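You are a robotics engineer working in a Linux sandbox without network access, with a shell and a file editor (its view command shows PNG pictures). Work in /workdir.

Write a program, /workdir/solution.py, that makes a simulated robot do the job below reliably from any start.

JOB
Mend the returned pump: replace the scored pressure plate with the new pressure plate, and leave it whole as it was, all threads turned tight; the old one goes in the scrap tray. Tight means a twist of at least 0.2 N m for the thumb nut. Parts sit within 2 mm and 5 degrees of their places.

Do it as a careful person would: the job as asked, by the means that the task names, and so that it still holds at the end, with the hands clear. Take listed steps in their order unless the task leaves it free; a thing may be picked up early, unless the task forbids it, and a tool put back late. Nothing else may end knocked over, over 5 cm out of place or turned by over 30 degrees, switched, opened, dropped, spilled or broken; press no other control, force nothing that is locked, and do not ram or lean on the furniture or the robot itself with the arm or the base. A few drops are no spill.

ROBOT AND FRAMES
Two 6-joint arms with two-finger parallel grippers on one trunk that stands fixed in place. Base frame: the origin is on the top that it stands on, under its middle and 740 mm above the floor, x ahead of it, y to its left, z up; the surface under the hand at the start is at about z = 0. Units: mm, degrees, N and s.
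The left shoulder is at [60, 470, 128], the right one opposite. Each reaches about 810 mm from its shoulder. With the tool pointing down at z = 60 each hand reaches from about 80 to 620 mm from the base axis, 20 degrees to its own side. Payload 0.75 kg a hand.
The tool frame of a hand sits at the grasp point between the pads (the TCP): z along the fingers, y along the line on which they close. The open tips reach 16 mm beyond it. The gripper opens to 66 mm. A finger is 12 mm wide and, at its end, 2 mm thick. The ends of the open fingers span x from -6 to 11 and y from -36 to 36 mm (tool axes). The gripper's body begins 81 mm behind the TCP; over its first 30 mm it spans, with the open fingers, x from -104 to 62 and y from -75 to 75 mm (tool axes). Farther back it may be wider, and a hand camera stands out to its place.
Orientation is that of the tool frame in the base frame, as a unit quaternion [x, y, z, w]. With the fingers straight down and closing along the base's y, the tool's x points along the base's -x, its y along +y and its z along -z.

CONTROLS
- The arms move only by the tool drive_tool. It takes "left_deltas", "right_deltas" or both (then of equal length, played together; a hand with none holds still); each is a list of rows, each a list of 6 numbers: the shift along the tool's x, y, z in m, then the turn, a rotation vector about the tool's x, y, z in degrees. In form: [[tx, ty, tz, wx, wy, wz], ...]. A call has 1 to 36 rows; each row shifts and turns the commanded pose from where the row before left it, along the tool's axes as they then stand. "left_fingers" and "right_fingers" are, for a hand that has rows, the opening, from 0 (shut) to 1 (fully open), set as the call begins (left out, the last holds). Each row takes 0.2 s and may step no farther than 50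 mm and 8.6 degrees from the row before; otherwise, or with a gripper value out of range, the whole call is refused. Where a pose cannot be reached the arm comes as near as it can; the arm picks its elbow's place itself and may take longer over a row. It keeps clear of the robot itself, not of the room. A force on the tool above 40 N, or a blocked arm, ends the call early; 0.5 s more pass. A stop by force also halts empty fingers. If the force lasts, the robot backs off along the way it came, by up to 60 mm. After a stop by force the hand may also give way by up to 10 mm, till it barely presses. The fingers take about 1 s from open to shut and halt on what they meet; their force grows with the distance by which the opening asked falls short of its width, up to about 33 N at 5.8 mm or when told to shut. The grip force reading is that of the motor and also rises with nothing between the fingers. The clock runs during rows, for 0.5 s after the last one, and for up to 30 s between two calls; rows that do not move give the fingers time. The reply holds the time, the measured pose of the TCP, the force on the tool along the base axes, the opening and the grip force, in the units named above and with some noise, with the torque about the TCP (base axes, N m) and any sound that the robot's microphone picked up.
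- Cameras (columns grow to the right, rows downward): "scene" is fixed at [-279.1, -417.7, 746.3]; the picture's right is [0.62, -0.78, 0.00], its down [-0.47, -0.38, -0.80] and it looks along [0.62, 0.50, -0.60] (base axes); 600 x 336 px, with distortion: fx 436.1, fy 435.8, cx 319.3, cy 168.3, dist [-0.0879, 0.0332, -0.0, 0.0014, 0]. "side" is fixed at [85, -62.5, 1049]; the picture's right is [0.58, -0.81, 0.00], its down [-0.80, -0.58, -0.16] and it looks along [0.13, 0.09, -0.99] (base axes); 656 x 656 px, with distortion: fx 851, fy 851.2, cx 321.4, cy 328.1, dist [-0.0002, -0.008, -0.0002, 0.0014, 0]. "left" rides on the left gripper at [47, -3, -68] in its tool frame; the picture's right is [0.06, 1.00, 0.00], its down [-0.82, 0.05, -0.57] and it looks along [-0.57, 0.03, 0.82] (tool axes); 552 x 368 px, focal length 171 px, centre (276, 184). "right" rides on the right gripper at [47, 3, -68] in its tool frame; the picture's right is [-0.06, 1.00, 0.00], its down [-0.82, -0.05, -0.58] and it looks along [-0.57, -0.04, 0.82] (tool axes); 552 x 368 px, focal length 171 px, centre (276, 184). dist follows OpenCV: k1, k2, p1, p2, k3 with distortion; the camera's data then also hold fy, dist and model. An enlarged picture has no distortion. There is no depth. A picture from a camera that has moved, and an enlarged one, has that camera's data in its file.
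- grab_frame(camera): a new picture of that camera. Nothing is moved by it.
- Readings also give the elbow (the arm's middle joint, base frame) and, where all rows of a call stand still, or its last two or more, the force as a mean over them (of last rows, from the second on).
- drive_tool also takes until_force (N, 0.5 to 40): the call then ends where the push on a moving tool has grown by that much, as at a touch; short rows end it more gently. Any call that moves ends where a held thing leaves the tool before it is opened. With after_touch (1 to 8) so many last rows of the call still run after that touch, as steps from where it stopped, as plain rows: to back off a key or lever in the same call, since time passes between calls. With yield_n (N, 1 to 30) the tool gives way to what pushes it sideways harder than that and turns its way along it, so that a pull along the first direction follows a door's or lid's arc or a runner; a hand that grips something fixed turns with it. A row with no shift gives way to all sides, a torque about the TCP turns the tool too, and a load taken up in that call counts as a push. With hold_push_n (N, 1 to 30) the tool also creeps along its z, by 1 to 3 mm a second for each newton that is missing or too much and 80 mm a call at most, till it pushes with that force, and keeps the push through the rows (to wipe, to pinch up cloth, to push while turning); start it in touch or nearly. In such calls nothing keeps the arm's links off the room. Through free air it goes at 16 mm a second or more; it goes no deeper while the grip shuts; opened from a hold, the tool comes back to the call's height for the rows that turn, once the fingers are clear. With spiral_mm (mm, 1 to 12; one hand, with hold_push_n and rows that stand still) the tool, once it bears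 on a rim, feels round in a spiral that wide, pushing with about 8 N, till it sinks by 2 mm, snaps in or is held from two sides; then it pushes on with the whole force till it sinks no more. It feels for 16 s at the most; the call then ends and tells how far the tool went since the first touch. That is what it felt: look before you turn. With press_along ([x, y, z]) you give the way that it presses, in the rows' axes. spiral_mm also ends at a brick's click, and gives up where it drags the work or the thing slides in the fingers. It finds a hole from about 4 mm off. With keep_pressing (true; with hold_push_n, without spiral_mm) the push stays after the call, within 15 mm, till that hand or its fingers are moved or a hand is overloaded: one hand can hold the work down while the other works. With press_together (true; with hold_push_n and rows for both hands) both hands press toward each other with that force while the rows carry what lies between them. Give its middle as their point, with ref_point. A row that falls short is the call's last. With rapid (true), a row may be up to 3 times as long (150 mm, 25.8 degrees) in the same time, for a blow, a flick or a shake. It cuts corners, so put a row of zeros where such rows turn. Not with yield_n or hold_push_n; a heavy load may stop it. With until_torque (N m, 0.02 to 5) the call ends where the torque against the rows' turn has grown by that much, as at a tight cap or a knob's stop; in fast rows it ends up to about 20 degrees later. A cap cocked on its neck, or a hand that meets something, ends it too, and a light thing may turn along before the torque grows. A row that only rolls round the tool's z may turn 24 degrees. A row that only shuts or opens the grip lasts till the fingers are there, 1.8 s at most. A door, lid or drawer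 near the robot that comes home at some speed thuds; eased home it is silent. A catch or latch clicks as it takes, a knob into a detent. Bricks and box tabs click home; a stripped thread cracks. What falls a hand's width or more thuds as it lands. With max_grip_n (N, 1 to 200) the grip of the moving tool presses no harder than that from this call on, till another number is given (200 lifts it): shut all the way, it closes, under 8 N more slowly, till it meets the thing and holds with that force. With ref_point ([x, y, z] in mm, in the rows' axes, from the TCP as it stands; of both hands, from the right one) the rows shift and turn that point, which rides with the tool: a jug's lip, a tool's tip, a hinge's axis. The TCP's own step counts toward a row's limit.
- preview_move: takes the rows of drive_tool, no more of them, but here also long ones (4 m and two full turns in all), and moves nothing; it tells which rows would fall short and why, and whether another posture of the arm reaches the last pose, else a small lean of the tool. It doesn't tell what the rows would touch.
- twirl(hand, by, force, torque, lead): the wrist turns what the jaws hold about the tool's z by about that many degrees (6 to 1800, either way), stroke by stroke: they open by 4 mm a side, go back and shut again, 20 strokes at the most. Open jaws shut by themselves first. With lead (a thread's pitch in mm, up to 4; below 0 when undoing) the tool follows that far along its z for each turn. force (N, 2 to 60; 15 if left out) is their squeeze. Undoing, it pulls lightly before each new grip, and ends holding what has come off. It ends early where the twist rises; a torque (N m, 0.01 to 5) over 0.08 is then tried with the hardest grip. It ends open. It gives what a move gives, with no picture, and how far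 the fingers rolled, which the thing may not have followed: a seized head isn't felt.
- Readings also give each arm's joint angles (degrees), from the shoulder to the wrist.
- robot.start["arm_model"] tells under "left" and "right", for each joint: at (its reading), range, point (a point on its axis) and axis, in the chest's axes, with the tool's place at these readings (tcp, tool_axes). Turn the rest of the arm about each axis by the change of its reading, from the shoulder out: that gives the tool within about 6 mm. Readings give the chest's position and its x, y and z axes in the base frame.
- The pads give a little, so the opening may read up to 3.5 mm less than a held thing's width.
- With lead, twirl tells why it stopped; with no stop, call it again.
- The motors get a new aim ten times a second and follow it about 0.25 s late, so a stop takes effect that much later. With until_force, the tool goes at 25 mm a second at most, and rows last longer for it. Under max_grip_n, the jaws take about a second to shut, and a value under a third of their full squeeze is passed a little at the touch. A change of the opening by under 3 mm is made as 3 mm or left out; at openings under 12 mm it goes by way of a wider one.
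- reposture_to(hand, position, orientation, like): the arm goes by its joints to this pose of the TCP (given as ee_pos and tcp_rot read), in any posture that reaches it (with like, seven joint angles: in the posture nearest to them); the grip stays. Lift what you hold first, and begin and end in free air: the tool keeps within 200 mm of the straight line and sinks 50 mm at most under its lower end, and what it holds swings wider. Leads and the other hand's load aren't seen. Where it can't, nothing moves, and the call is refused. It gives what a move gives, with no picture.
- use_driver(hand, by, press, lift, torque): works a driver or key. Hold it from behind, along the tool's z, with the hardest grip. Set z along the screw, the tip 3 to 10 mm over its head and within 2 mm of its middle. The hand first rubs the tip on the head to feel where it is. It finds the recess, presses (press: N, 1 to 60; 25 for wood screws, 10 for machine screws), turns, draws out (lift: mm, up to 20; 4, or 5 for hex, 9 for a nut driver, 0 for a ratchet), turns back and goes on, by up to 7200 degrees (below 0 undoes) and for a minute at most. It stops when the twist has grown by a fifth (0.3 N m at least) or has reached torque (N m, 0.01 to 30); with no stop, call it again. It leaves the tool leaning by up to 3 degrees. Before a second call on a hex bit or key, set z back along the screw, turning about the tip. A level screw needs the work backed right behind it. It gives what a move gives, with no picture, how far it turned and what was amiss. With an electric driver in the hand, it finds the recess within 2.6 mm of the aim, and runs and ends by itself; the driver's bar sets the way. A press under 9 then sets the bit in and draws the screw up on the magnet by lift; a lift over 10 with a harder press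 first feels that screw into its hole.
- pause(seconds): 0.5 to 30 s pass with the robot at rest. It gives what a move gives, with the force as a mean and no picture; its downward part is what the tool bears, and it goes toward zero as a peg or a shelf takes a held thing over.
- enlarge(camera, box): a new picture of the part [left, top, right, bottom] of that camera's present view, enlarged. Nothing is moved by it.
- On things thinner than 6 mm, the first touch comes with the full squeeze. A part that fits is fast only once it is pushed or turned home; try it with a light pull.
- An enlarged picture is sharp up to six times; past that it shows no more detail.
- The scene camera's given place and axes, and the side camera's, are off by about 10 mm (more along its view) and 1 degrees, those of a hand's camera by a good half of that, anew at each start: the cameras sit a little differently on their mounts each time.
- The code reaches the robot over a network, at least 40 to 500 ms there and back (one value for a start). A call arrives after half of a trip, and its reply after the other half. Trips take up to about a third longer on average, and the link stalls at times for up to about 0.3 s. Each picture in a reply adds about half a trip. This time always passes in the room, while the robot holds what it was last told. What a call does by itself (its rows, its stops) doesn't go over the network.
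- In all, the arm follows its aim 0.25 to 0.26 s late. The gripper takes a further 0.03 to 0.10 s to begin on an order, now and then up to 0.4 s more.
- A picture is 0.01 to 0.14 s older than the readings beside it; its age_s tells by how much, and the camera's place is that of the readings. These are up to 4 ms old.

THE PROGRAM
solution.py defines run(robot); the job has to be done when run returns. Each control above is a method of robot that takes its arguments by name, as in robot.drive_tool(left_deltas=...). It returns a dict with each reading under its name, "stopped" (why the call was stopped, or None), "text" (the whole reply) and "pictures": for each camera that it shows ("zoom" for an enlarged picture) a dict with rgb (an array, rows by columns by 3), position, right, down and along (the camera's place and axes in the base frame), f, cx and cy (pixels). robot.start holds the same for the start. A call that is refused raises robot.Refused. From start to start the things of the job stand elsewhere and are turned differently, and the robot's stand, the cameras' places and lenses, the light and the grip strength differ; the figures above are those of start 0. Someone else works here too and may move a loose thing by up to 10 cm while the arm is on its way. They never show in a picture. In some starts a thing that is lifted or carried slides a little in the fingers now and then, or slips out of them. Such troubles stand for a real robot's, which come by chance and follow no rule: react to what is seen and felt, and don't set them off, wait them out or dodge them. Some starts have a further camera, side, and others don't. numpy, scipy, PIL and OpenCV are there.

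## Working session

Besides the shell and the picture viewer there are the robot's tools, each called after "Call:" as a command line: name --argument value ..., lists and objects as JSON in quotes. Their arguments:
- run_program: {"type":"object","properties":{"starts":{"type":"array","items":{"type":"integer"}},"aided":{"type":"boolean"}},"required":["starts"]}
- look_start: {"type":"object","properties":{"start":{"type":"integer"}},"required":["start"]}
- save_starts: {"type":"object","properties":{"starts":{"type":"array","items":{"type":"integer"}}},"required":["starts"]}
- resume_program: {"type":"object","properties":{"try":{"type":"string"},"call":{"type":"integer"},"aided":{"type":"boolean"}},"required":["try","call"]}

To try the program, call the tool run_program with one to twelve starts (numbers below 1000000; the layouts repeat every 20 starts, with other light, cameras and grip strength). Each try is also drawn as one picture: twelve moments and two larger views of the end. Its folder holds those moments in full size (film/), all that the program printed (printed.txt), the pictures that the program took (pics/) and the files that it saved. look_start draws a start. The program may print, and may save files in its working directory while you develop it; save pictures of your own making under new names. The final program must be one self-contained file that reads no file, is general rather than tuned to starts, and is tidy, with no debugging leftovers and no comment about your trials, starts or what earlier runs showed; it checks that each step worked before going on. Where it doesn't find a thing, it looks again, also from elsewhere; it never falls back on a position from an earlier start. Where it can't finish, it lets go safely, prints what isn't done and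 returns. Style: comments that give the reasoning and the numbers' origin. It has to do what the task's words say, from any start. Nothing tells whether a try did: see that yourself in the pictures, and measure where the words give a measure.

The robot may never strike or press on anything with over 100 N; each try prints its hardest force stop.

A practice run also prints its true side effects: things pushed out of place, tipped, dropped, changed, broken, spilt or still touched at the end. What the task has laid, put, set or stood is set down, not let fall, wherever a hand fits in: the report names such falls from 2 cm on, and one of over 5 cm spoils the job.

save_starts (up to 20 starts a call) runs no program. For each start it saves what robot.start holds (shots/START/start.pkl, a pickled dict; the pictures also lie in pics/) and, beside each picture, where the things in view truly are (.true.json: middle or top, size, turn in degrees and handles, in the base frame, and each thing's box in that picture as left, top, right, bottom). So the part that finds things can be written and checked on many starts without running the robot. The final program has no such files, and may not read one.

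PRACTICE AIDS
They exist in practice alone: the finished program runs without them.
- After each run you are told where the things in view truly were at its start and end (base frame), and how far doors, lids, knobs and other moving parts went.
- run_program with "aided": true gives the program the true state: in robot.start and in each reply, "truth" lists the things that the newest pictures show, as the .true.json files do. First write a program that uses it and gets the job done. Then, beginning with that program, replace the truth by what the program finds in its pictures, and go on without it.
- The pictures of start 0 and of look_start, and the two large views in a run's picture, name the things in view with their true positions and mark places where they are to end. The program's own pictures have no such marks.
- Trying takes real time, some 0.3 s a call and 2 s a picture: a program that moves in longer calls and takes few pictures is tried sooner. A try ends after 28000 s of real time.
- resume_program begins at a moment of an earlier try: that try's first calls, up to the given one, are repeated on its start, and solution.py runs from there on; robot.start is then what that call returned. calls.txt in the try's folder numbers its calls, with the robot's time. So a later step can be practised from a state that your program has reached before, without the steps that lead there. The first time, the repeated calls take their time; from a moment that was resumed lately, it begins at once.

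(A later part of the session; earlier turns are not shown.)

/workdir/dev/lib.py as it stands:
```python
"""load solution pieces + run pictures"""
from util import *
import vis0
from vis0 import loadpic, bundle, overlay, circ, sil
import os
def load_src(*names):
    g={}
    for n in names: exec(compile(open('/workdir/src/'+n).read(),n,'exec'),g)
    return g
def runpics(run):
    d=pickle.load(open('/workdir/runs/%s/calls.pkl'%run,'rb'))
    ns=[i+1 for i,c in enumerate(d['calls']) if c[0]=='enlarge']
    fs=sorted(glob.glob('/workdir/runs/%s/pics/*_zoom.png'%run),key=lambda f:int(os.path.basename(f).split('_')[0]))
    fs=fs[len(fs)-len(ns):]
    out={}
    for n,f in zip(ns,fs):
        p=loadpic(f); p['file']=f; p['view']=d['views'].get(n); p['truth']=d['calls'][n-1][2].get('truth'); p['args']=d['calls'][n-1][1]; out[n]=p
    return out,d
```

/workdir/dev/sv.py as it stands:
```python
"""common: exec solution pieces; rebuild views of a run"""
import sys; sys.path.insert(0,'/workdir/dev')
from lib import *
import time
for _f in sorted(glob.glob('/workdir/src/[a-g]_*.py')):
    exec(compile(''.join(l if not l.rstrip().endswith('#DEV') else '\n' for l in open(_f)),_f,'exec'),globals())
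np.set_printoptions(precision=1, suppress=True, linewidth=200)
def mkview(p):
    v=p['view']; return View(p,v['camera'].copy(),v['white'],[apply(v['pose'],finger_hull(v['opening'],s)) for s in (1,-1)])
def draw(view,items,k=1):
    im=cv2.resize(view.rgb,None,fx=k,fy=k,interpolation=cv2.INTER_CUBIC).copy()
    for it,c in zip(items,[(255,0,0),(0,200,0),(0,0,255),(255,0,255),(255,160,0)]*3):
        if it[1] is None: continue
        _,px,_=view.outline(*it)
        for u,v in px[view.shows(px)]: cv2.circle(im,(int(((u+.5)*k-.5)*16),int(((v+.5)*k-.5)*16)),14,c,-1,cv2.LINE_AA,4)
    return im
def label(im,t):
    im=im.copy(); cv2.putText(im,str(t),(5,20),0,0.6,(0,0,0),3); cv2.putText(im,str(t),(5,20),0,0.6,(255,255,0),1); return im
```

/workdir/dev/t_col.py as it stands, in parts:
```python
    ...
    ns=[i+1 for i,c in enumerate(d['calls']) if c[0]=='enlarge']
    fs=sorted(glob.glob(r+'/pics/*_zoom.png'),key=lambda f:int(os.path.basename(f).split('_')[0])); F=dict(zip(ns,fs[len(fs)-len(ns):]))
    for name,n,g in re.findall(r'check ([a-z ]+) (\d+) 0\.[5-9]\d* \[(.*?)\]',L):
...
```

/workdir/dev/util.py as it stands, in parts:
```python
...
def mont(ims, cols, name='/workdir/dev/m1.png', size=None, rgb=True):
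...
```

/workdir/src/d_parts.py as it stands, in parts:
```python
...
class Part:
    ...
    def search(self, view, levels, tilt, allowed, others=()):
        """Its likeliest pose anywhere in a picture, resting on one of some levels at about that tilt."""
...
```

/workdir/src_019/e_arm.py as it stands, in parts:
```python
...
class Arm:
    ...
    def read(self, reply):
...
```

View /workdir/dev/m1.png

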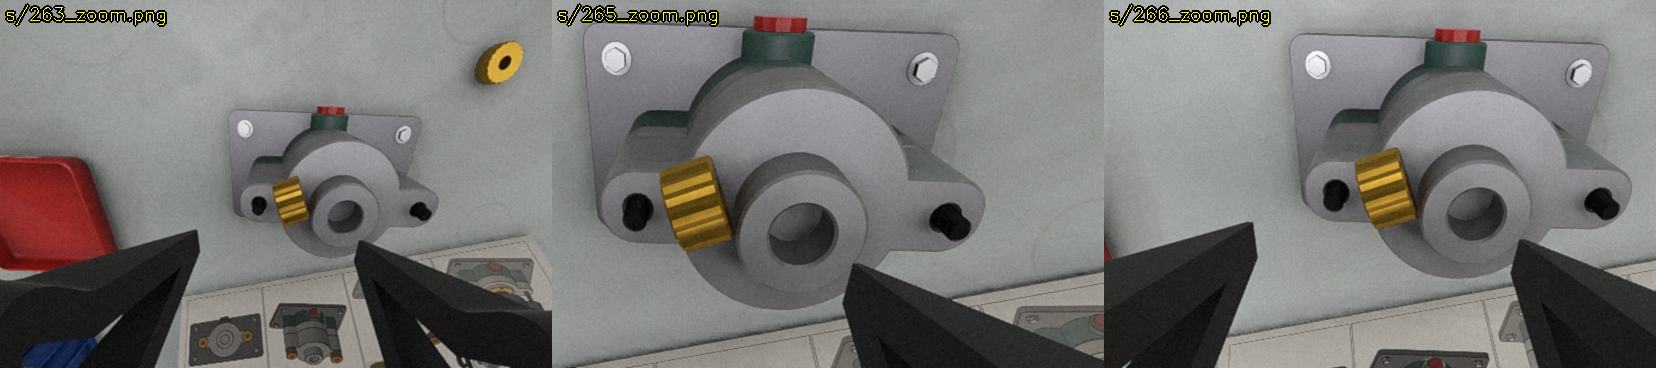

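View /workdir/runs/019_start71/film.png

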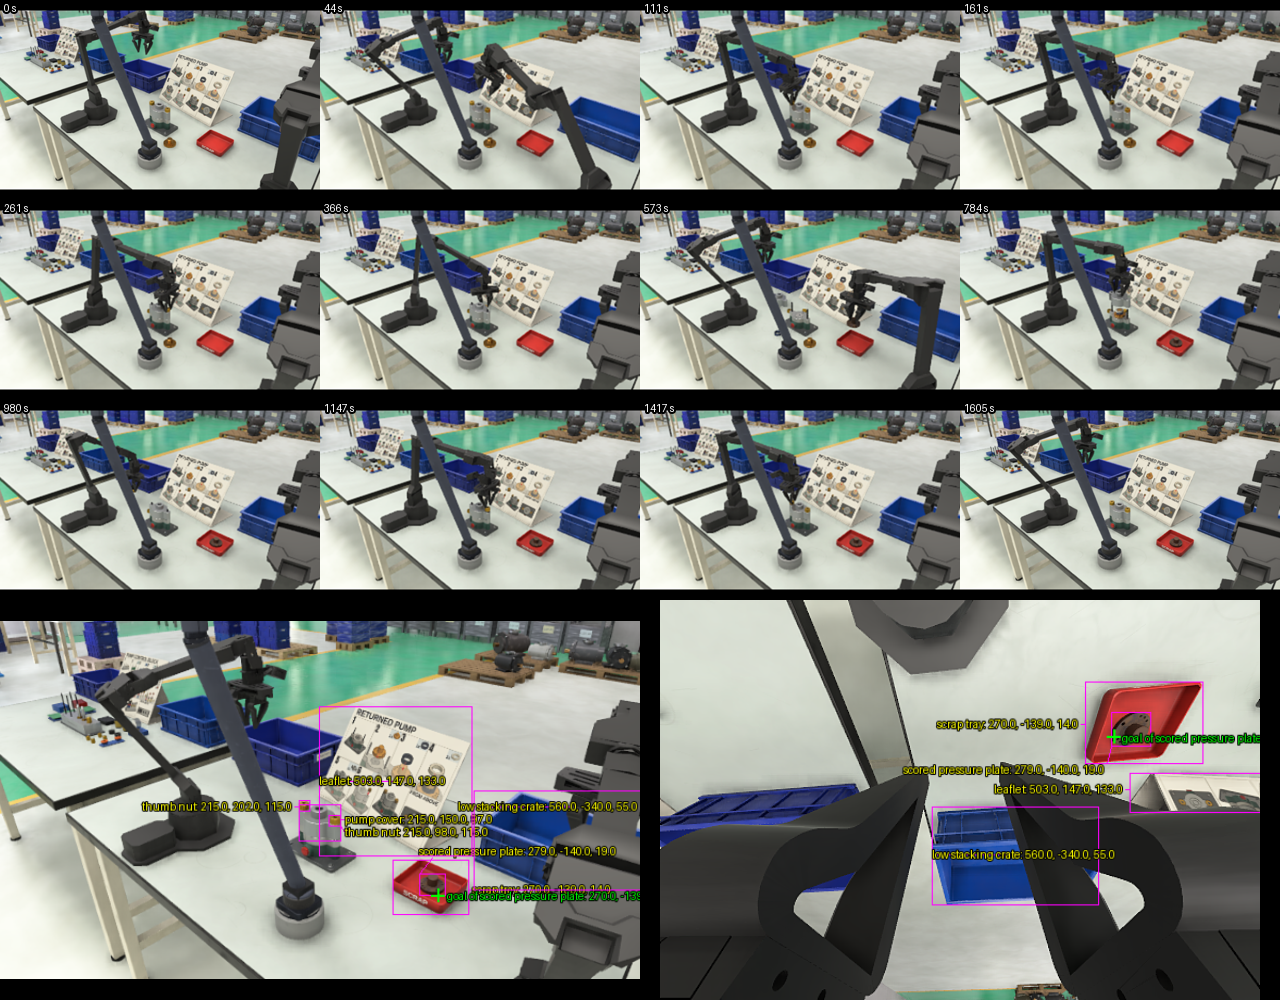

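```bash
cd /workdir/runs/019_start63; awk 'NF>4' calls.txt | cut -c1-160 | head -5; ls pics/*.png | sed -e 's/pics.//' -e 's/_zoom.png//' | tr '\n' ' ' | cut -c150-330; cd /workdir/dev; python3 - <<'EOF'
from sv import *
fs=sorted(glob.glob('/workdir/runs/019_start63/pics/*zoom.png'))
L=[l.split() for l in open('/workdir/runs/019_start63/calls.txt')]; N=[l[0] for l in L if l[-1]=='enlarge']
print(len(fs),len(N)); print(' '.join('%s:%s%s'%(l[0],l[1],l[3][0]) for l in L[138:168]))
ims=[label(cv2.resize(cv2.imread(f)[:,:,::-1],None,fx=.5,fy=.5),n) for f,n in zip(fs,N) if 135<int(n)<170]
mont(ims,5)
EOF
```

```text
 101 106 110 124 125 128 137 145 152 160 172 180 188 194 195 200 203 206 207 212 214 215 219 221 222 228 230 231 237 239 240 245 248 249 254 256 257 263 265 266 
64 64
139:314.9d 140:315.1e 141:316.2d 142:320.7d 143:321.8d 144:323.5d 145:327.8d 146:329.5d 147:329.7e 148:334.4d 149:335.9d 150:337.1d 151:338.7d 152:340.4d 153:344.7d 154:346.6d 155:346.7e 156:348.9d 157:351.4d 158:352.3d 159:354.3d 160:354.5e 161:354.9e 162:357.7d 163:365.9d 164:370.5d 165:370.7e 166:377.5d 167:383.1d 168:383.3e
```

View /workdir/dev/m1.png

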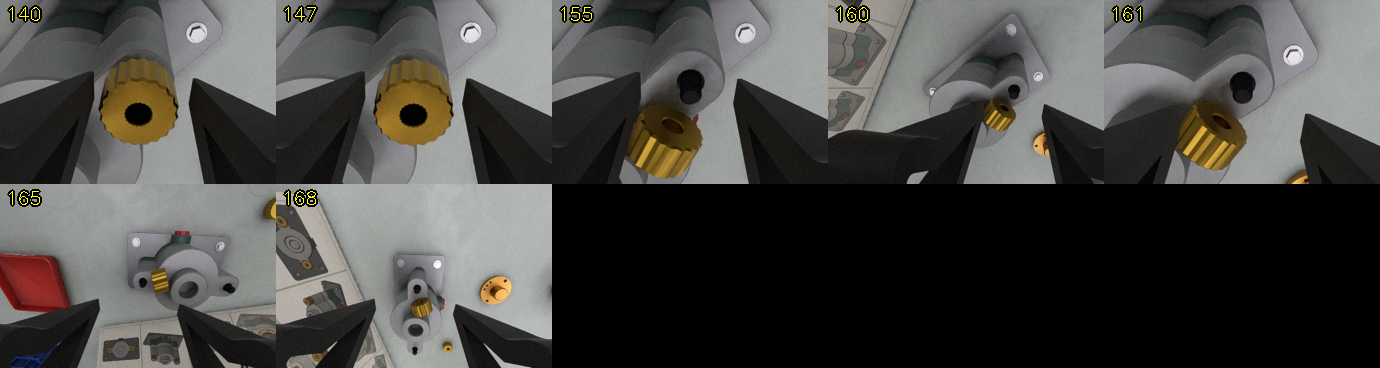

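```bash
cd /workdir/dev; python3 - <<'EOF'
import re,glob,pickle
import numpy as np
np.set_printoptions(precision=1,suppress=True,linewidth=200)
for f in sorted(glob.glob('/workdir/runs/01[34678]*/log.txt')):
    L=open(f).read()
    for m in re.finditer(r'\[(\d+) \d+\] pull ([\d.-]+) ([\d.-]+) \[(.*?)\]',L):
        if float(m[3])<3.5:
            nxt=re.search(r'check thumb nut \d+ ([\d.]+).*?(z\d+ y\S+ t\d+)?\n',L[m.end():]); prev=re.findall(r'turn False .*\[(.*?)\]',L[:m.start()])[-1]
            print(f[14:25],m[1],'rise',m[2],'pull',m[3],'fz before',prev.split()[-1],'after',m[4].split()[-1],'next',nxt[1],nxt[2])
EOF
```

```text
013_start1/ 119 rise 6.97 pull 0.14 fz before 0.6 after -10. next 0.84 z122 y74 t0
013_start12 67 rise 6.32 pull 0.21 fz before 0.9 after -20.5 next 0.82 z122 y74 t0
013_start15 69 rise 6.32 pull 1.66 fz before 0.2 after -23.8 next 0.78 z122 y76 t0
013_start3/ 69 rise 6.48 pull 0.28 fz before 3.9 after -21.9 next 0.77 z122 y78 t0
013_start3/ 76 rise 7.35 pull 3.48 fz before -0.7 after -3.8 next 0.77 z123 y66 t0
014_start18 87 rise 6.26 pull 0.21 fz before 9.7 after -19.1 next 0.8 z122 y77 t0
014_start19 159 rise 7.24 pull 2.51 fz before 1.5 after -3.3 next 0.79 z123 y42 t0
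014_start21 78 rise 6.35 pull 0.92 fz before 9.5 after -21.4 next 0.8 z122 y81 t0
014_start21 145 rise 6.31 pull 0.17 fz before -0.5 after -3.1 next 0.81 z122 y74 t0
014_start21 154 rise 7.08 pull 2.79 fz before 0.2 after -2.4 next 0.81 z123 y44 t0
014_start25 81 rise 6.28 pull 0.59 fz before 7. after -22.2 next 0.84 z122 y75 t0
014_start31 81 rise 6.35 pull 0.88 fz before 8.1 after -21.5 next 0.83 z122 y72 t0
014_start31 161 rise 7.23 pull 3.38 fz before 10.7 after -4.1 next 0.82 z123 y39 t0
016_start32 84 rise 6.46 pull 1.52 fz before 9.5 after -16. next 0.82 z122 y74 t0
016_start33 84 rise 6.42 pull 1.7 fz before 7.3 after -22.7 next 0.85 z122 y84 t0
016_start33 93 rise 7.42 pull 2.6 fz before 5.8 after -5. next 0.84 z123 y57 t0
016_start34 87 rise 7.21 pull 2.14 fz before 8.6 after -3.8 next 0.75 z123 y52 t0
016_start36 80 rise 6.32 pull 1.22 fz before 9.7 after -20.7 next 0.85 z122 y88 t0
016_start45 181 rise 6.37 pull 0.3 fz before 4.2 after -20.8 next 0.82 z122 y77 t0
018_start53 159 rise 7.29 pull 3.2 fz before 4.6 after -1.3 next 0.79 z123 y47 t0
018_start56 86 rise 7.2 pull 3.44 fz before 9.1 after -3.9 next 0.79 z123 y58 t0
018_start56 167 rise 7.1 pull 2.94 fz before 8.1 after -3.4 next 0.8 z123 y52 t0
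018_start57 80 rise 6.58 pull 0.64 fz before 7.6 after -21.6 next 0.75 z122 y80 t0
018_start58 164 rise 7.14 pull 3.1 fz before 6.1 after -3.3 next 0.77 z123 y43 t0
018_start59 84 rise 7.2 pull 0.61 fz before 1.6 after -21.9 next 0.79 z122 y79 t0
018_start59 162 rise 7.12 pull 3.01 fz before 0. after -3.2 next 0.81 z123 y48 t0
018_start60 229 rise 7.49 pull 2.33 fz before 7.7 after -3.2 next 0.78 z123 y43 t0
```

```bash
cd /workdir && cat mk.sh && wc -l src/*.py && cat src/g_job.py
```

```text
#!/bin/bash
# mk.sh final | mk.sh [extra dev files]
cd /workdir/src
if [ "$1" = final ]; then cat [a-g]_*.py | grep -v '#DEV$' > ../solution.py
else cat [a-g]_*.py "$@" z_dev.py > ../solution.py; fi
python3 -m py_compile ../solution.py
   114 src/a_geom.py
   181 src/b_shapes.py
   196 src/c_vision.py
   208 src/d_parts.py
   307 src/e_arm.py
    60 src/f_bench.py
   705 src/g_job.py
    29 src/x_drop.py
    59 src/x_explore.py
    46 src/x_explore2.py
     1 src/x_survey.py
    66 src/z_dev.py
  1972 total


# ---------------------------------------------------------------- the job

REACH = 550.0           # from the shoulder, with the fingers down and the elbow still bent
HIGH = 280.0            # at this height the fingers pass over everything on the bench
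SEEN = 0.45             # this share of an outline tells a thing from chance edges
FOUND = 0.52            # a search over a whole picture meets better chance fits
SURE = 0.65             # no wrong pose fits as well as this
ASKEW = 12.0            # a part that hangs more aslant than this is put down and taken anew
PITCH = 1.25            # of the M8 studs
THREAD = 8.0            # a nut rises this far from its seat until it is free
SNUG = 0.12             # N m: well above what a free nut takes
TIGHT = 0.3             # N m: the 0.2 asked for, and half as much again for the readings' errors
TIGHT_ENOUGH = 0.24     # will do if the pads slip before that in grip after grip


class Job:
    def __init__(self, robot):
        self.robot = robot
        self.arms = [Arm(robot, "left"), Arm(robot, "right")]
        self.arm = None             # the one at work; the other keeps out of its way
        self.bench = Bench()
        self.pump = None
        self.nuts = [make_nut(1), make_nut(-1)]
        self.cover, self.ring, self.spring, self.tray = make_cover(), make_ring(), make_spring(), make_tray()
        self.old, self.new = make_plate("scored plate", burnt), make_plate("new plate", brass)
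        self.stack = [self.old, self.spring, self.ring, self.cover] + self.nuts
        self.parts = self.stack + [self.new, self.tray]
        self.held = None
        self.grasp = None           # the held part's pose in the tool frame
        self.width = 0.0            # what the fingers are to close on
        self.tried = []             # grasps that have not got the part so far

    # -- the scene

    def seat(self, part):
        return self.pump @ part.seat

    def on_pump(self, part):
        return apart(part.pose, self.seat(part)) < 8 and part.pose[2, 3] > DECK - 5 and tilt_of(part.pose) < 15

    def placed(self, part):
        """Whether a part stands at a known place."""
        return part.pose is not None and not part.lost and part is not self.held

    def off_pump(self, points):
        return norm(points[..., :2] - self.pump[:2, 3], axis=-1)

    def near_pump(self, part):
        return apart(part.middle(part.pose), self.pump) < 70 and part.lowest(part.pose) > DECK / 2

    def posts(self, without=None):
        """The known things as upright posts."""
        base = self.arms[0].stand(self.arms[0].errors)
        groups = [(base, [(0, 0, 55, 0, 100), (0, 0, 35, 0, 900)]),     # the trunk's pole
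                  (self.pump, BODY.solids + [(x, y, 30, 0, 12) for x in (-24, 24) for y in (-61, -20, 20, 61)])]
        groups += [(arm.shoulder, [(0, 0, 110, 0, -90), (0, 0, 70, 0, 50)]) for arm in self.arms]
        rim = [(x, y, 4, 0, TRAY_RIM) for x, y in TRAY.edges[:, :2]] + [(0, 0, 60, 0, TRAY_FLOOR)]
        groups += [(part.pose, part.shape.solids or rim) for part in self.parts
                   if self.placed(part) and part is not without]
        ends = [(apply(pose, (x, y, z)), radius, np.sin(np.radians(tilt_of(pose))))
                for pose, solids in groups for x, y, radius, bottom, top, *_ in solids for z in (bottom, top)]
        return [(x, y, radius, z + radius * sine) for (x, y, z), radius, sine in ends]

    def in_front(self, part=None):
        """What may hide a part, or the pump."""
        others = [(self.held.shape, self.arm.pose @ self.grasp)] if self.held else []
        return others + [(other.shape, other.pose) for other in self.parts if other not in (part, self.tray)
                         and self.placed(other) and (part or other is not self.cover or not other.fitted)]

    def sight(self, guess=None, view=None):
        """Look at the pump, and set the arm's model by where it shows."""
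        arm = self.arm
        shape = BODY + COVER.shifted(z=DECK) if self.cover.fitted else BODY
        box = [(x, s * y, z) for x in (-55, 55) for s in (1, -1) for y, z in ((92, 0), (70, STUD_TOP))]
        view, others = view or arm.look(apply(self.pump, box)), self.in_front()
        seen, share = fit([(view, shape)], self.pump, [2, 2, 2, 1, 1, 1], others, pivot=arm.pose)
        if share < 0.65:
            guess = self.pump if guess is None else guess
            pivot = guess @ at(z=100)
            tilts = itertools.product((-4, 0, 4), repeat=3)
            slid = [slide(view, shape, pivot @ motion((0, 0, 0, *tilt)) @ at(z=-100), 25, others) for tilt in tilts]
            seen, share = best_of([(seen, share)] + [
                fit([(view, shape)], pose, [10, 10, 10, 3, 3, 3], others, (8, 5, 3, 2, 1.5), pivot)
                for pose in leading(slid, 8)])
        dlog('sight %.2f' % share, view.n, gap(arm.pose, self.pump @ inv(seen) @ arm.pose))  #DEV
        if share > FOUND:
            arm.learn(self.pump @ inv(seen) @ arm.pose)
        return share > FOUND

    def need_sight(self):
        if not self.sight():
            raise Trouble("the pump does not show clearly")

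    def find_pump(self):
        """Look from both hands, from more and more places, till the pump shows; gives the looks."""
        looks = []
        for stations in (((300, 170), (160, 170)), ((380, 400), (230, 400)), ((420, 170), (240, 150))):
            for arm, (x, y) in itertools.product(self.arms, stations):
                arm.go(at(x, np.sign(arm.shoulder[1, 3]) * y, HIGH) @ DOWN, straight=False)
                arm.calibrated = arm.calibrated or arm.find_camera()
                looks.append((arm, arm.joints, arm.look_round()))
                self.bench.add(looks[-1][2])
            pose, share = best_of([self.spot_pump(view) for _, _, view in looks[-4:]])
            if share > FOUND:
                self.pump = at(*pose[:2, 3], yaw=wrap(yaw_of(pose), 180))
                return looks
        raise Missing("the pump was not found")

    def survey(self):
        """Find the pump, tie both arms to it, and map the bench."""
        looks = self.find_pump()
        dlog('pump', vector(self.pump))  #DEV
        for part in self.stack:
            part.pose, part.fitted = self.seat(part), True
        for arm in sorted(self.arms, key=lambda arm: -apart(arm.shoulder, self.pump)):
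            self.use(arm)
            looks += self.tie()
        self.bench.bare[:] = False
        for arm, joints, view in looks:
            view.camera = arm.pose_at(joints) @ arm.mount
            self.bench.add(view)
        for part in (self.tray, self.new):
            pose, share = best_of([self.spot(part, view) for _, _, view in looks])
            part.pose = pose if share > SEEN else None
        known = [(self.pump, 105)] + [(part.pose, part.radius + 15) for part in (self.tray, self.new)]
        for pose, radius in known:
            if pose is not None:
                self.bench.bare |= self.bench.distance(*pose[:2, 3]) < radius
        self.bench.mapped = True
        dmap(self)  #DEV

    def spot_pump(self, view):
        """The closed pump's pose in a picture, by its cover."""
        pose, share = make_top().search(view, [DECK], 0, lambda points: self.bench.surrounds(points, 125))
        dlog('spot pump', view.n, round(share, 2), share and vector(pose))  #DEV
        return (pose @ at(z=-DECK), share) if share > FOUND else (None, 0.0)

    def tie(self):
        """Look at the pump in several postures, so that the arm's joint offsets come apart."""
        arm, looks = self.arm, []
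        way = (self.pump[:2, 3] - arm.shoulder[:2, 3]) / apart(self.pump, arm.shoulder)
        across = wrap(np.degrees(np.arctan2(way[1], way[0])) + 90, 180)     # the picture is widest this way
        for short, z, turns in ((0, 240, 0), (80, 230, 1), (0, 210, -2), (40, 260, 1), (0, 220, -1)):
            radius = min(apart(self.pump, arm.shoulder), 570) - short
            if len(arm.sightings) < 3:
                arm.go(at(*(arm.shoulder[:2, 3] + radius * way), z, turns * across) @ DOWN, straight=False)
                view = arm.look_round()
                guess = self.pump if arm.sightings else self.spot_pump(view)[0]
                if guess is not None:
                    self.sight(guess @ at(yaw=180 * (abs(wrap(yaw_of(guess) - yaw_of(self.pump))) > 90)), view)
                looks.append((arm, arm.joints, view))
        dlog('errors', arm.side, arm.errors)  #DEV
        if not arm.sightings:
            raise Trouble("the %s hand's camera does not find the pump" % arm.side)
        return looks

    def sifted(self, view, part):
        """A view without the known things of a part's colour."""
        return view.without([other.box(other.pose, -3) for other in self.parts
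                             if other is not part and other.colour is part.colour and self.placed(other)])

    def spot(self, part, view):
        """Search a picture for a thing that stands on the bench."""
        def on_bench(points):
            return (self.off_pump(points) > 40) & self.bench.surrounds(points, part.radius + 25)

        pose, share = part.search(self.sifted(view, part), [0], 0, on_bench, self.in_front(part) + [(BODY, self.pump)])
        if share:       # its size in the picture tells its distance less well than the bench does
            pose = at(*view.ground(view.project(part.middle(pose)[:3, 3]), part.height / 2)[:2], yaw=yaw_of(pose))
        dlog('spot', part.name, view.n, round(share, 2), share and part.middle(pose)[:3, 3], share and round(tilt_of(pose)), dtruth(self, part, pose))  #DEV
        return pose, share

    def spot_fallen(self, part, view, hunch=None):
        """Search a picture for a part that may lie anyhow, on the bench or on the pump."""
        def on_bench(points):
            return (self.off_pump(points) > 40) & self.bench.surrounds(points, 35)

        def at_pump(points):
            return self.off_pump(points) < 65 + part.radius / 2

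        def weighed(pose, share):
            floor = DECK if share and self.off_pump(part.middle(pose)[:3, 3]) < 25 else 0
            if share < SEEN or part.lowest(pose) < floor - 10:
                return None, 0.0, 0.0
            share, support = part.evidence(part.plain(view), pose, others)
            leans = min(abs(tilt_of(pose) - rest) for rest in (0, 180, *part.lies)) > 8     # less likely than lying
            return (pose, share, support * (share - 0.3 - 0.06 * leans)) if support > 11 else (None, 0.0, 0.0)

        view, others = self.sifted(view, part), self.in_front(part) + [(BODY, self.pump)]
        found = [weighed(*part.search(view, [0], 0, on_bench, others))]
        if found[0][1] < SURE:
            searches = [((0, 11), tilt, on_bench) for tilt in (0, 15, 32, *part.lies)]      # 11: on the pump's foot
            searches += [(range(21, 130, 15), tilt, at_pump) for tilt in (0, 15, 32, 50, 70, *part.lies)]
            found += [weighed(*part.search(view, *search, others)) for search in searches]
            found += [] if hunch is None else [weighed(*part.close_in(view, hunch, 8, others))]
            dlog('   ', [(round(float(s), 2), round(w, 1), round(tilt_of(p)), round(part.lowest(p))) for p, s, w in found if s > 0.4])  #DEV
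        pose, share, _ = max(found, key=lambda result: result[2])
        dlog('spot', part.name, view.n, round(share, 2), share and part.middle(pose)[:3, 3], share and round(tilt_of(pose)), dtruth(self, part, pose))  #DEV
        return pose, share

    def check(self, part, rises=(-3, 0, 3)):
        """Look closely at a part where it should be; tells whether it is there."""
        reach, tilted = max(16, 0.4 * part.radius), tilt_of(part.pose) > 3
        upright = DOWN @ inv(self.arm.pose)     # a leaning hand's camera may look almost level
        expected, others = upright @ part.pose, [(shape, upright @ pose) for shape, pose in self.in_front(part)]
        view = self.arm.look(part.box(expected, reach + 2), tool=DOWN)
        pose, share = part.locate(view, [at(z=rise) @ expected for rise in rises], reach, others, 4 if tilted else 1)
        if tilted and share < FOUND:
            pose, share = best_of([(pose, share), part.close_in(view, expected, 8, others)])
        dlog('check', part.name, view.n, round(share, 2), share and gap(part.pose, inv(upright) @ pose), share and dtruth(self, part, inv(upright) @ pose))  #DEV
        if share > SEEN:
            part.pose = inv(upright) @ pose
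        return share > SEEN

    def inspect(self, part, pose):
        """Search again from close above what may be a fallen part."""
        middle = part.middle(pose)
        arm = self.use(self.arm_for(middle))
        self.bench.furnish(self.posts())
        stations = [middle @ at(z=part.radius + 55, yaw=yaw) @ DOWN for yaw in range(0, 360, 30)]
        station = min(stations, key=lambda station: self.awkwardness(station, FULL_OPENING))
        while not self.bench.clears(apply(station, hand_points(FULL_OPENING))) and station[2, 3] < HIGH:
            station = at(z=10) @ station
        self.travel(station)
        if apart(middle, self.pump) < 100:
            self.sight()
        return self.spot_fallen(part, arm.look(part.box(pose, 25), 2.5), pose)

    def seek(self, part):
        """Look for a part that is not where it was: first round that place, then all over the bench."""
        stations = [at(*part.pose[:2, 3], 175 + part.height, yaw) for yaw in (0, 90, -90, 180) if part.pose is not None]
        stations += [at(x, y, HIGH, yaw) for y in (150, -150) for x, yaw in ((300, 0), (160, 0), (180, 90), (180, -90))]
        stations += [at(x, y, HIGH) for y in (-400, 400) for x in (380, 230)]
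        part.lost, fallen = True, part is not self.tray and part.pose is not None
        for station in stations:
            if not self.held:
                self.use(self.arm_for(station)).fingers(FULL_OPENING)
            if apart(station, self.arm.shoulder) > REACH + 30 or not self.arm.rolls_to(station @ DOWN):
                continue
            self.travel(station @ DOWN, above=True)
            view = self.arm.look_round()
            pose, share = self.spot_fallen(part, view) if fallen else self.spot(part, view)
            if fallen and share > SEEN:
                pose, share = self.inspect(part, pose)
            if share > FOUND:
                part.pose, part.lost = pose, False
                return
< truncated lines 271-410 >
..., share and gap(DOWN @ self.grasp, pose), share and vector(DOWN @ pose @ DOWN), share and dtruth(self, part, arm.pose @ DOWN @ pose))  #DEV
        if share > SEEN:
            self.grasp = DOWN @ pose

    def holding_at(self, pose, rise=0.0):
        """The tool's pose that puts the held part at a pose, or above it."""
        return at(z=rise) @ pose @ inv(self.grasp)

    def let_go(self):
        arm, part = self.arm, self.held
        part.pose = arm.pose @ self.grasp
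        arm.fingers(self.opening - 2)
        self.held = None
        arm.go(arm.pose @ at(z=-part.overhang(part.pose) - 18), 6)

    def set_down(self, place):
        """Lower the held part from just over a place till it stands, and let go."""
        arm = self.arm
        for _ in range(2):      # it touches too early if it has slid meanwhile
            before = self.grasp
            self.measure()
            place = place @ at(yaw=yaw_of(inv(before) @ self.grasp))
            arm.settle(self.holding_at(place, 18), 3, height=3)
            arm.go(self.holding_at(place, 4), 6)
            if arm.lower(self.holding_at(place, -5)) < 10:
                return self.let_go()
        self.bench.bare &= self.bench.distance(*place[:2, 3]) > self.held.radius
        raise Trouble("something lies under the %s" % self.held.name)

    def best_lie(self):
        """How to turn the held part for putting it down: upright, or as far toward that as the hand can lean."""
        hanging = DOWN @ self.grasp
        if tilt_of(hanging) > 165:
            return leant(heading_of(hanging), 180 - tilt_of(hanging)) @ hanging
        return leant(heading_of(hanging), -min(tilt_of(hanging), LEAN)) @ hanging

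    def park(self, arms):
        """Put the held part on a free place near the pump that all these arms reach."""
        part, bench, lie = self.held, self.bench, self.best_lie()
        bench.furnish(self.posts())
        spans = {arm: bench.distance(*arm.shoulder[:2, 3]) for arm in self.arms}
        room = part.radius + (40 if tilt_of(DOWN @ self.grasp) < ASKEW else 130)      # a leaning hand needs more
        cost = bench.distance(*self.pump[:2, 3]) / 10 + np.maximum(room - bench.room, 0)
        for arm, span in spans.items():
            if arm in arms:
                cost += 1e4 * (span > REACH - 10) + np.maximum(abs(span - 360) - 100, 0) / 5
            else:
                cost += 20 * (span < REACH + part.radius + 40)     # leave room for handing over
        cost += 1e4 * (bench.room < part.radius + 12)
        lies, choices = [part.laid(at(yaw=yaw) @ lie) for yaw in range(0, 360, 30)], []
        for index in np.argsort(cost[::3, ::3], axis=None)[:80]:
            x, y, price = (grid[::3, ::3].flat[index] for grid in (bench.x, bench.y, cost))
            place = self.handiest([at(x, y) @ lie for lie in lies])
            choices.append((place, -price - self.awkwardness(self.holding_at(place), self.opening)))
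        place, worth = best_of(choices)
        dlog('park', part.name, vector(place), round(tilt_of(place)), worth)  #DEV
        if worth < -1e4:
            raise Trouble("there is no room to put the %s down" % part.name)
        self.travel(self.holding_at(place, 22))
        self.set_down(place)
        # Let go on an edge, it rocks to the nearest way of lying.
        tilt = tilt_of(part.pose)
        rock = leant(heading_of(part.pose), min((0, 180, *part.lies), key=lambda rest: abs(rest - tilt)) - tilt)
        part.pose = part.laid(rock @ part.pose, *part.middle(part.pose)[:2, 3], part.lowest(part.pose))

    def scrap(self):
        """Stand the held part in the middle of the tray."""
        part, tray = self.held, self.tray
        for _ in range(4):
            expected = tray.pose
            self.bench.furnish(self.posts())
            place = self.handiest([at(*expected[:2, 3], TRAY_FLOOR, yaw) for yaw in range(0, 360, 15)])
            self.travel(self.holding_at(place, 100))
            if not self.check(tray):
                self.seek(tray)
            elif apart(tray.pose, expected) < 10:
                break
        place[:2, 3] = tray.pose[:2, 3]
        self.arm.go(self.holding_at(place, 22), 12)
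        self.set_down(place)
        self.arm.go(self.holding_at(place, 100), 16)
        if not (self.check(part) and self.check(tray) and apart(part.pose, tray.pose) < 45):
            raise Trouble("the %s is not in the tray" % part.name)

    # -- putting together

    def home(self):
        """Where the held part goes on the pump."""
        part, seat = self.held, self.seat(self.held)
        if part in self.nuts:       # at the top of the thread, with the wrist wound back
            yaw = self.arm.bearing(seat) + ROLL_LIMIT - 15
            return seat @ at(z=THREAD, yaw=yaw - yaw_of(self.holding_at(seat) @ DOWN))
        self.bench.furnish(self.posts())
        step = {self.cover: 360, self.new: 180}.get(part, 30)       # the plate fits its dowels either way round
        return self.handiest([seat @ at(yaw=turn) for turn in range(0, 360, step)])

    def line_up(self):
        """Hold the part just over its entry; gives its place and the entry's height over that."""
        arm = self.arm
        for _ in range(4):
            place = self.home()
            entry = self.held.entry - place[2, 3]
            self.travel(self.holding_at(place, entry + 14))
            for rise, within, height in ((5, 1.5, 2), (2, 0.4, 1)):
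                self.need_sight()
                self.measure()
                goal = self.holding_at(place, entry + rise)
                if arm.solve(goal) is None or norm(gap(arm.pose, goal)[3:]) > 20:
                    break
                arm.settle(goal, within, self.grasp[:3, 3], height)
            else:
                return place, entry
        raise Trouble("the %s keeps turning in the fingers" % self.held.name)

    def insert(self):
        """Lower the held part to its place on the pump, unless it proves to be upside down."""
        arm, part = self.arm, self.held
        for _ in range(4):
            place, entry = self.line_up()
            if part in self.nuts:
                left = arm.lower(self.holding_at(place, -5))
                if 2 < left < 6.3:
                    return True
                if left <= 2:       # its thread takes from one face only
                    arm.go(self.holding_at(place, entry + 8), 5)
                    self.grasp = self.grasp @ at(z=part.height) @ DOWN
                    return False
            elif part is not self.spring:
                if arm.lower(self.holding_at(place, -2)) < 3.3:
                    return True
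            elif arm.lower(self.holding_at(place, 1.5)) < 1:
                # The spring has over 2 mm of play round the boss, and a hand that presses wanders.
                self.sight()
                arm.settle(self.holding_at(place, 1), 0.4, self.grasp[:3, 3])
                return True
            arm.go(self.holding_at(place, entry + 8), 5)
        raise Trouble("the %s does not go home" % part.name)

    def sits(self, part):
        """Whether a part is seen on its seat, well within the 2 mm and 5 degrees allowed."""
        self.sight()
        part.fitted = False
        if self.check(part, (-3, 0, 3, 6)):
            miss = inv(self.seat(part)) @ part.pose
            askew = abs(wrap(yaw_of(miss), 180)) if part.period == 180 else 0
            dlog('sits', part.name, vector(miss))  #DEV
            # Height shows least well; a part that has caught on a dowel or the boss stands 7 mm high or more.
            part.fitted = norm(miss[:2, 3]) < 1.4 and abs(miss[2, 3]) < 2.5 and max(tilt_of(miss), askew) < 3.5
        return part.fitted

    def refit(self):
        """Fit the held part to the pump; tells whether it was the right way up for that."""
        part = self.held
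        if not self.insert():
            return False
        if part in self.nuts:
            self.start_nut(part)
            self.run_down(part)
            self.tighten(part)
            self.held, self.grasp = part, inv(self.arm.pose) @ self.seat(part)
        self.let_go()
        if not self.sits(part):
            raise Trouble("the %s does not sit right" % part.name)
        return True

    # -- the nuts

    def regrip(self, nut, roll):
        """Roll the wrist back and centre on a nut on its stud; gives its height over its seat."""
        arm = self.arm
        arm.fingers(nut.width + 8)
        arm.go(at(z=19) @ arm.pose, 9)      # open fingers would sweep too near the cover's boss
        arm.roll(roll, nut.width + 8)
        arm.go(at(z=1) @ nut.grasp(nut.pose, yaw_of(arm.pose @ DOWN)), 7)
        if not (self.check(nut) and self.on_pump(nut)):
            raise Trouble("a nut is not on its stud")
        nut.pose = at(*nut.pose[:3, 3])
        arm.settle(nut.grasp(nut.pose, yaw_of(arm.pose @ DOWN)), 0.9, height=1.3)
        return nut.pose[2, 3] - nut.seat[2, 3]

    def turn(self, nut, roll, **options):
        stopped = self.arm.roll(roll, 0, **options)
        dlog('turn', stopped, self.arm.joints[5], self.arm.opening, self.arm.force)  #DEV
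        if not self.gripping():
            raise Trouble("the fingers missed the nut")
        return stopped

    def unscrew(self, nut):
        """Turn a nut, a whole roll of the wrist at a time, till it follows a light pull."""
        arm, rise = self.arm, nut.pose[2, 3] - nut.seat[2, 3]
        for _ in range(12):
            self.turn(nut, ROLL_LIMIT)
            if rise + PITCH > THREAD - 0.5:
                before, sag = arm.pose, arm.sag
                arm.go(at(z=7) @ before, 4)
                dlog('pull', rise, arm.pose[2, 3] - before[2, 3], arm.force)  #DEV
                if arm.pose[2, 3] - before[2, 3] > 3.5:
                    nut.pose = arm.pose @ inv(before) @ nut.pose
                    return
                arm.relax(sag)
            rise = self.regrip(nut, -ROLL_LIMIT)
        raise Trouble("a nut does not come off")

    def start_nut(self, nut):
        """Turn a nut that was set on its stud under a light push, so that the thread takes."""
        arm = self.arm
        nut.pose, self.held, sag = at(z=THREAD) @ self.seat(nut), None, arm.sag
        arm.go(at(z=-1.5) @ arm.pose, 4)
        if not self.turn(nut, -ROLL_LIMIT, pace=15, until_torque=SNUG):
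            arm.relax(sag)

    def run_down(self, nut):
        """Turn a nut down till it is snug, which must be on its seat and not in a crossed thread."""
        rise = self.regrip(nut, ROLL_LIMIT)
        for _ in range(12):
            snug = self.turn(nut, -ROLL_LIMIT, pace=21 if rise > 2 * PITCH else 10, until_torque=SNUG)
            rise = self.regrip(nut, ROLL_LIMIT)
            if snug and rise < 1.5:
                return
        raise Trouble("a nut does not run down its stud")

    def tighten(self, nut):
        """Turn a snug nut in small steps; the pads slip before the thread can come to harm."""
        arm, most = self.arm, 0.0
        for grip in range(8):
            arm.roll(arm.joints[5] - 8, nut.width + 9)
            friction = max(0.02, arm.mean_twist(6))     # what the wrist reads when it turns nothing
            self.turn(nut, arm.joints[5] - 1)
            for _ in range(22):     # slipping pads catch anew on each flute, every 18 degrees
                arm.drive([arm.aim - [0, 0, 0, 0, 0, 2]])
                twist = arm.mean_twist(2) - friction
                if twist > 0.22:
                    twist = arm.mean_twist(6) - friction
                most = max(most, twist)
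                dlog('tighten', arm.aim[5] - arm.joints[5], arm.opening, friction, twist)  #DEV
                if twist > TIGHT:
                    break
            if most > (TIGHT if grip < 3 else TIGHT_ENOUGH):
                arm.drive([np.r_[arm.aim[:5], arm.joints[5]]])
                return
            self.regrip(nut, ROLL_LIMIT)
        raise Trouble("a nut took only %.2f N m" % most)

    # -- the whole

    def bring(self, part, target):
        """Carry a part to the bench, the tray or its seat; by way of the bench to change hands or to right it."""
        for _ in range(8):
            if target == "tray" and not self.placed(self.tray):
                self.seek(self.tray)
            toward = {"bench": None, "tray": self.tray.pose, "pump": self.seat(part)}[target]
            if not self.held:
                self.take(part, toward)
            if target == "bench":
                return self.park([self.arm])
            if tilt_of(DOWN @ self.grasp) > ASKEW:
                self.park([self.arm])
            elif self.arm_for(toward) is not self.arm:
                self.park(self.arms)
            elif target == "tray":
                return self.scrap()
            elif self.refit():
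                return
        raise Trouble("the %s does not get to the %s" % (part.name, target))

    def recover(self):
        """After trouble, note whether the part is still held and get clear."""
        arm = self.arm
        if self.held and not self.gripping():
            self.held.pose, self.held.lost = arm.pose @ self.grasp, True
            self.held = None
        if not self.held:
            arm.fingers(max(arm.opening + 10, 36))
        arm.go(at(z=25) @ arm.pose, 5)

    def persist(self, step, *details):
        for attempts_left in range(7, -1, -1):
            try:
                return step(*details)
            except Trouble as trouble:
                dlog('TROUBLE', _tb.format_exc()[-500:])  #DEV
                if not attempts_left or isinstance(trouble, Missing):
                    raise
            with contextlib.suppress(Trouble):
                self.recover()

    def give_up(self):
        """Put down what is held and take the hand away."""
        for step in (self.recover, lambda: self.held and self.persist(self.park, [self.arm]), self.retire):
            with contextlib.suppress(Trouble):
                step()

    def plan(self):
        """The leaflet's order: nuts, cover, ring, spring and plate come off, and go back the other way round."""
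        outer = self.nuts + [self.cover, self.ring, self.spring]
        return ([(part, "bench") for part in outer] + [(self.old, "tray"), (self.new, "pump")]
                + [(part, "pump") for part in outer[::-1]])


def run(robot):
    job = Job(robot)
    steps = job.plan()
    try:
        job.survey()
        while steps:
            dlog('=====', steps[0][0].name, steps[0][1])  #DEV
            job.persist(job.bring, *steps[0])
            steps.pop(0)
        job.persist(job.retire)
        print("The pump is mended, and the scored plate is in the scrap tray.")
    except (Trouble, robot.Refused) as trouble:
        dlog('GIVE UP', _tb.format_exc()[-500:])  #DEV
        if job.bench.mapped:
            job.give_up()
        undone = ["%s to the %s" % (part.name, target) for part, target in steps] or ["hands clear"]
        print("Stopped: %s. Not done: %s." % (trouble, ", ".join(undone)))
```

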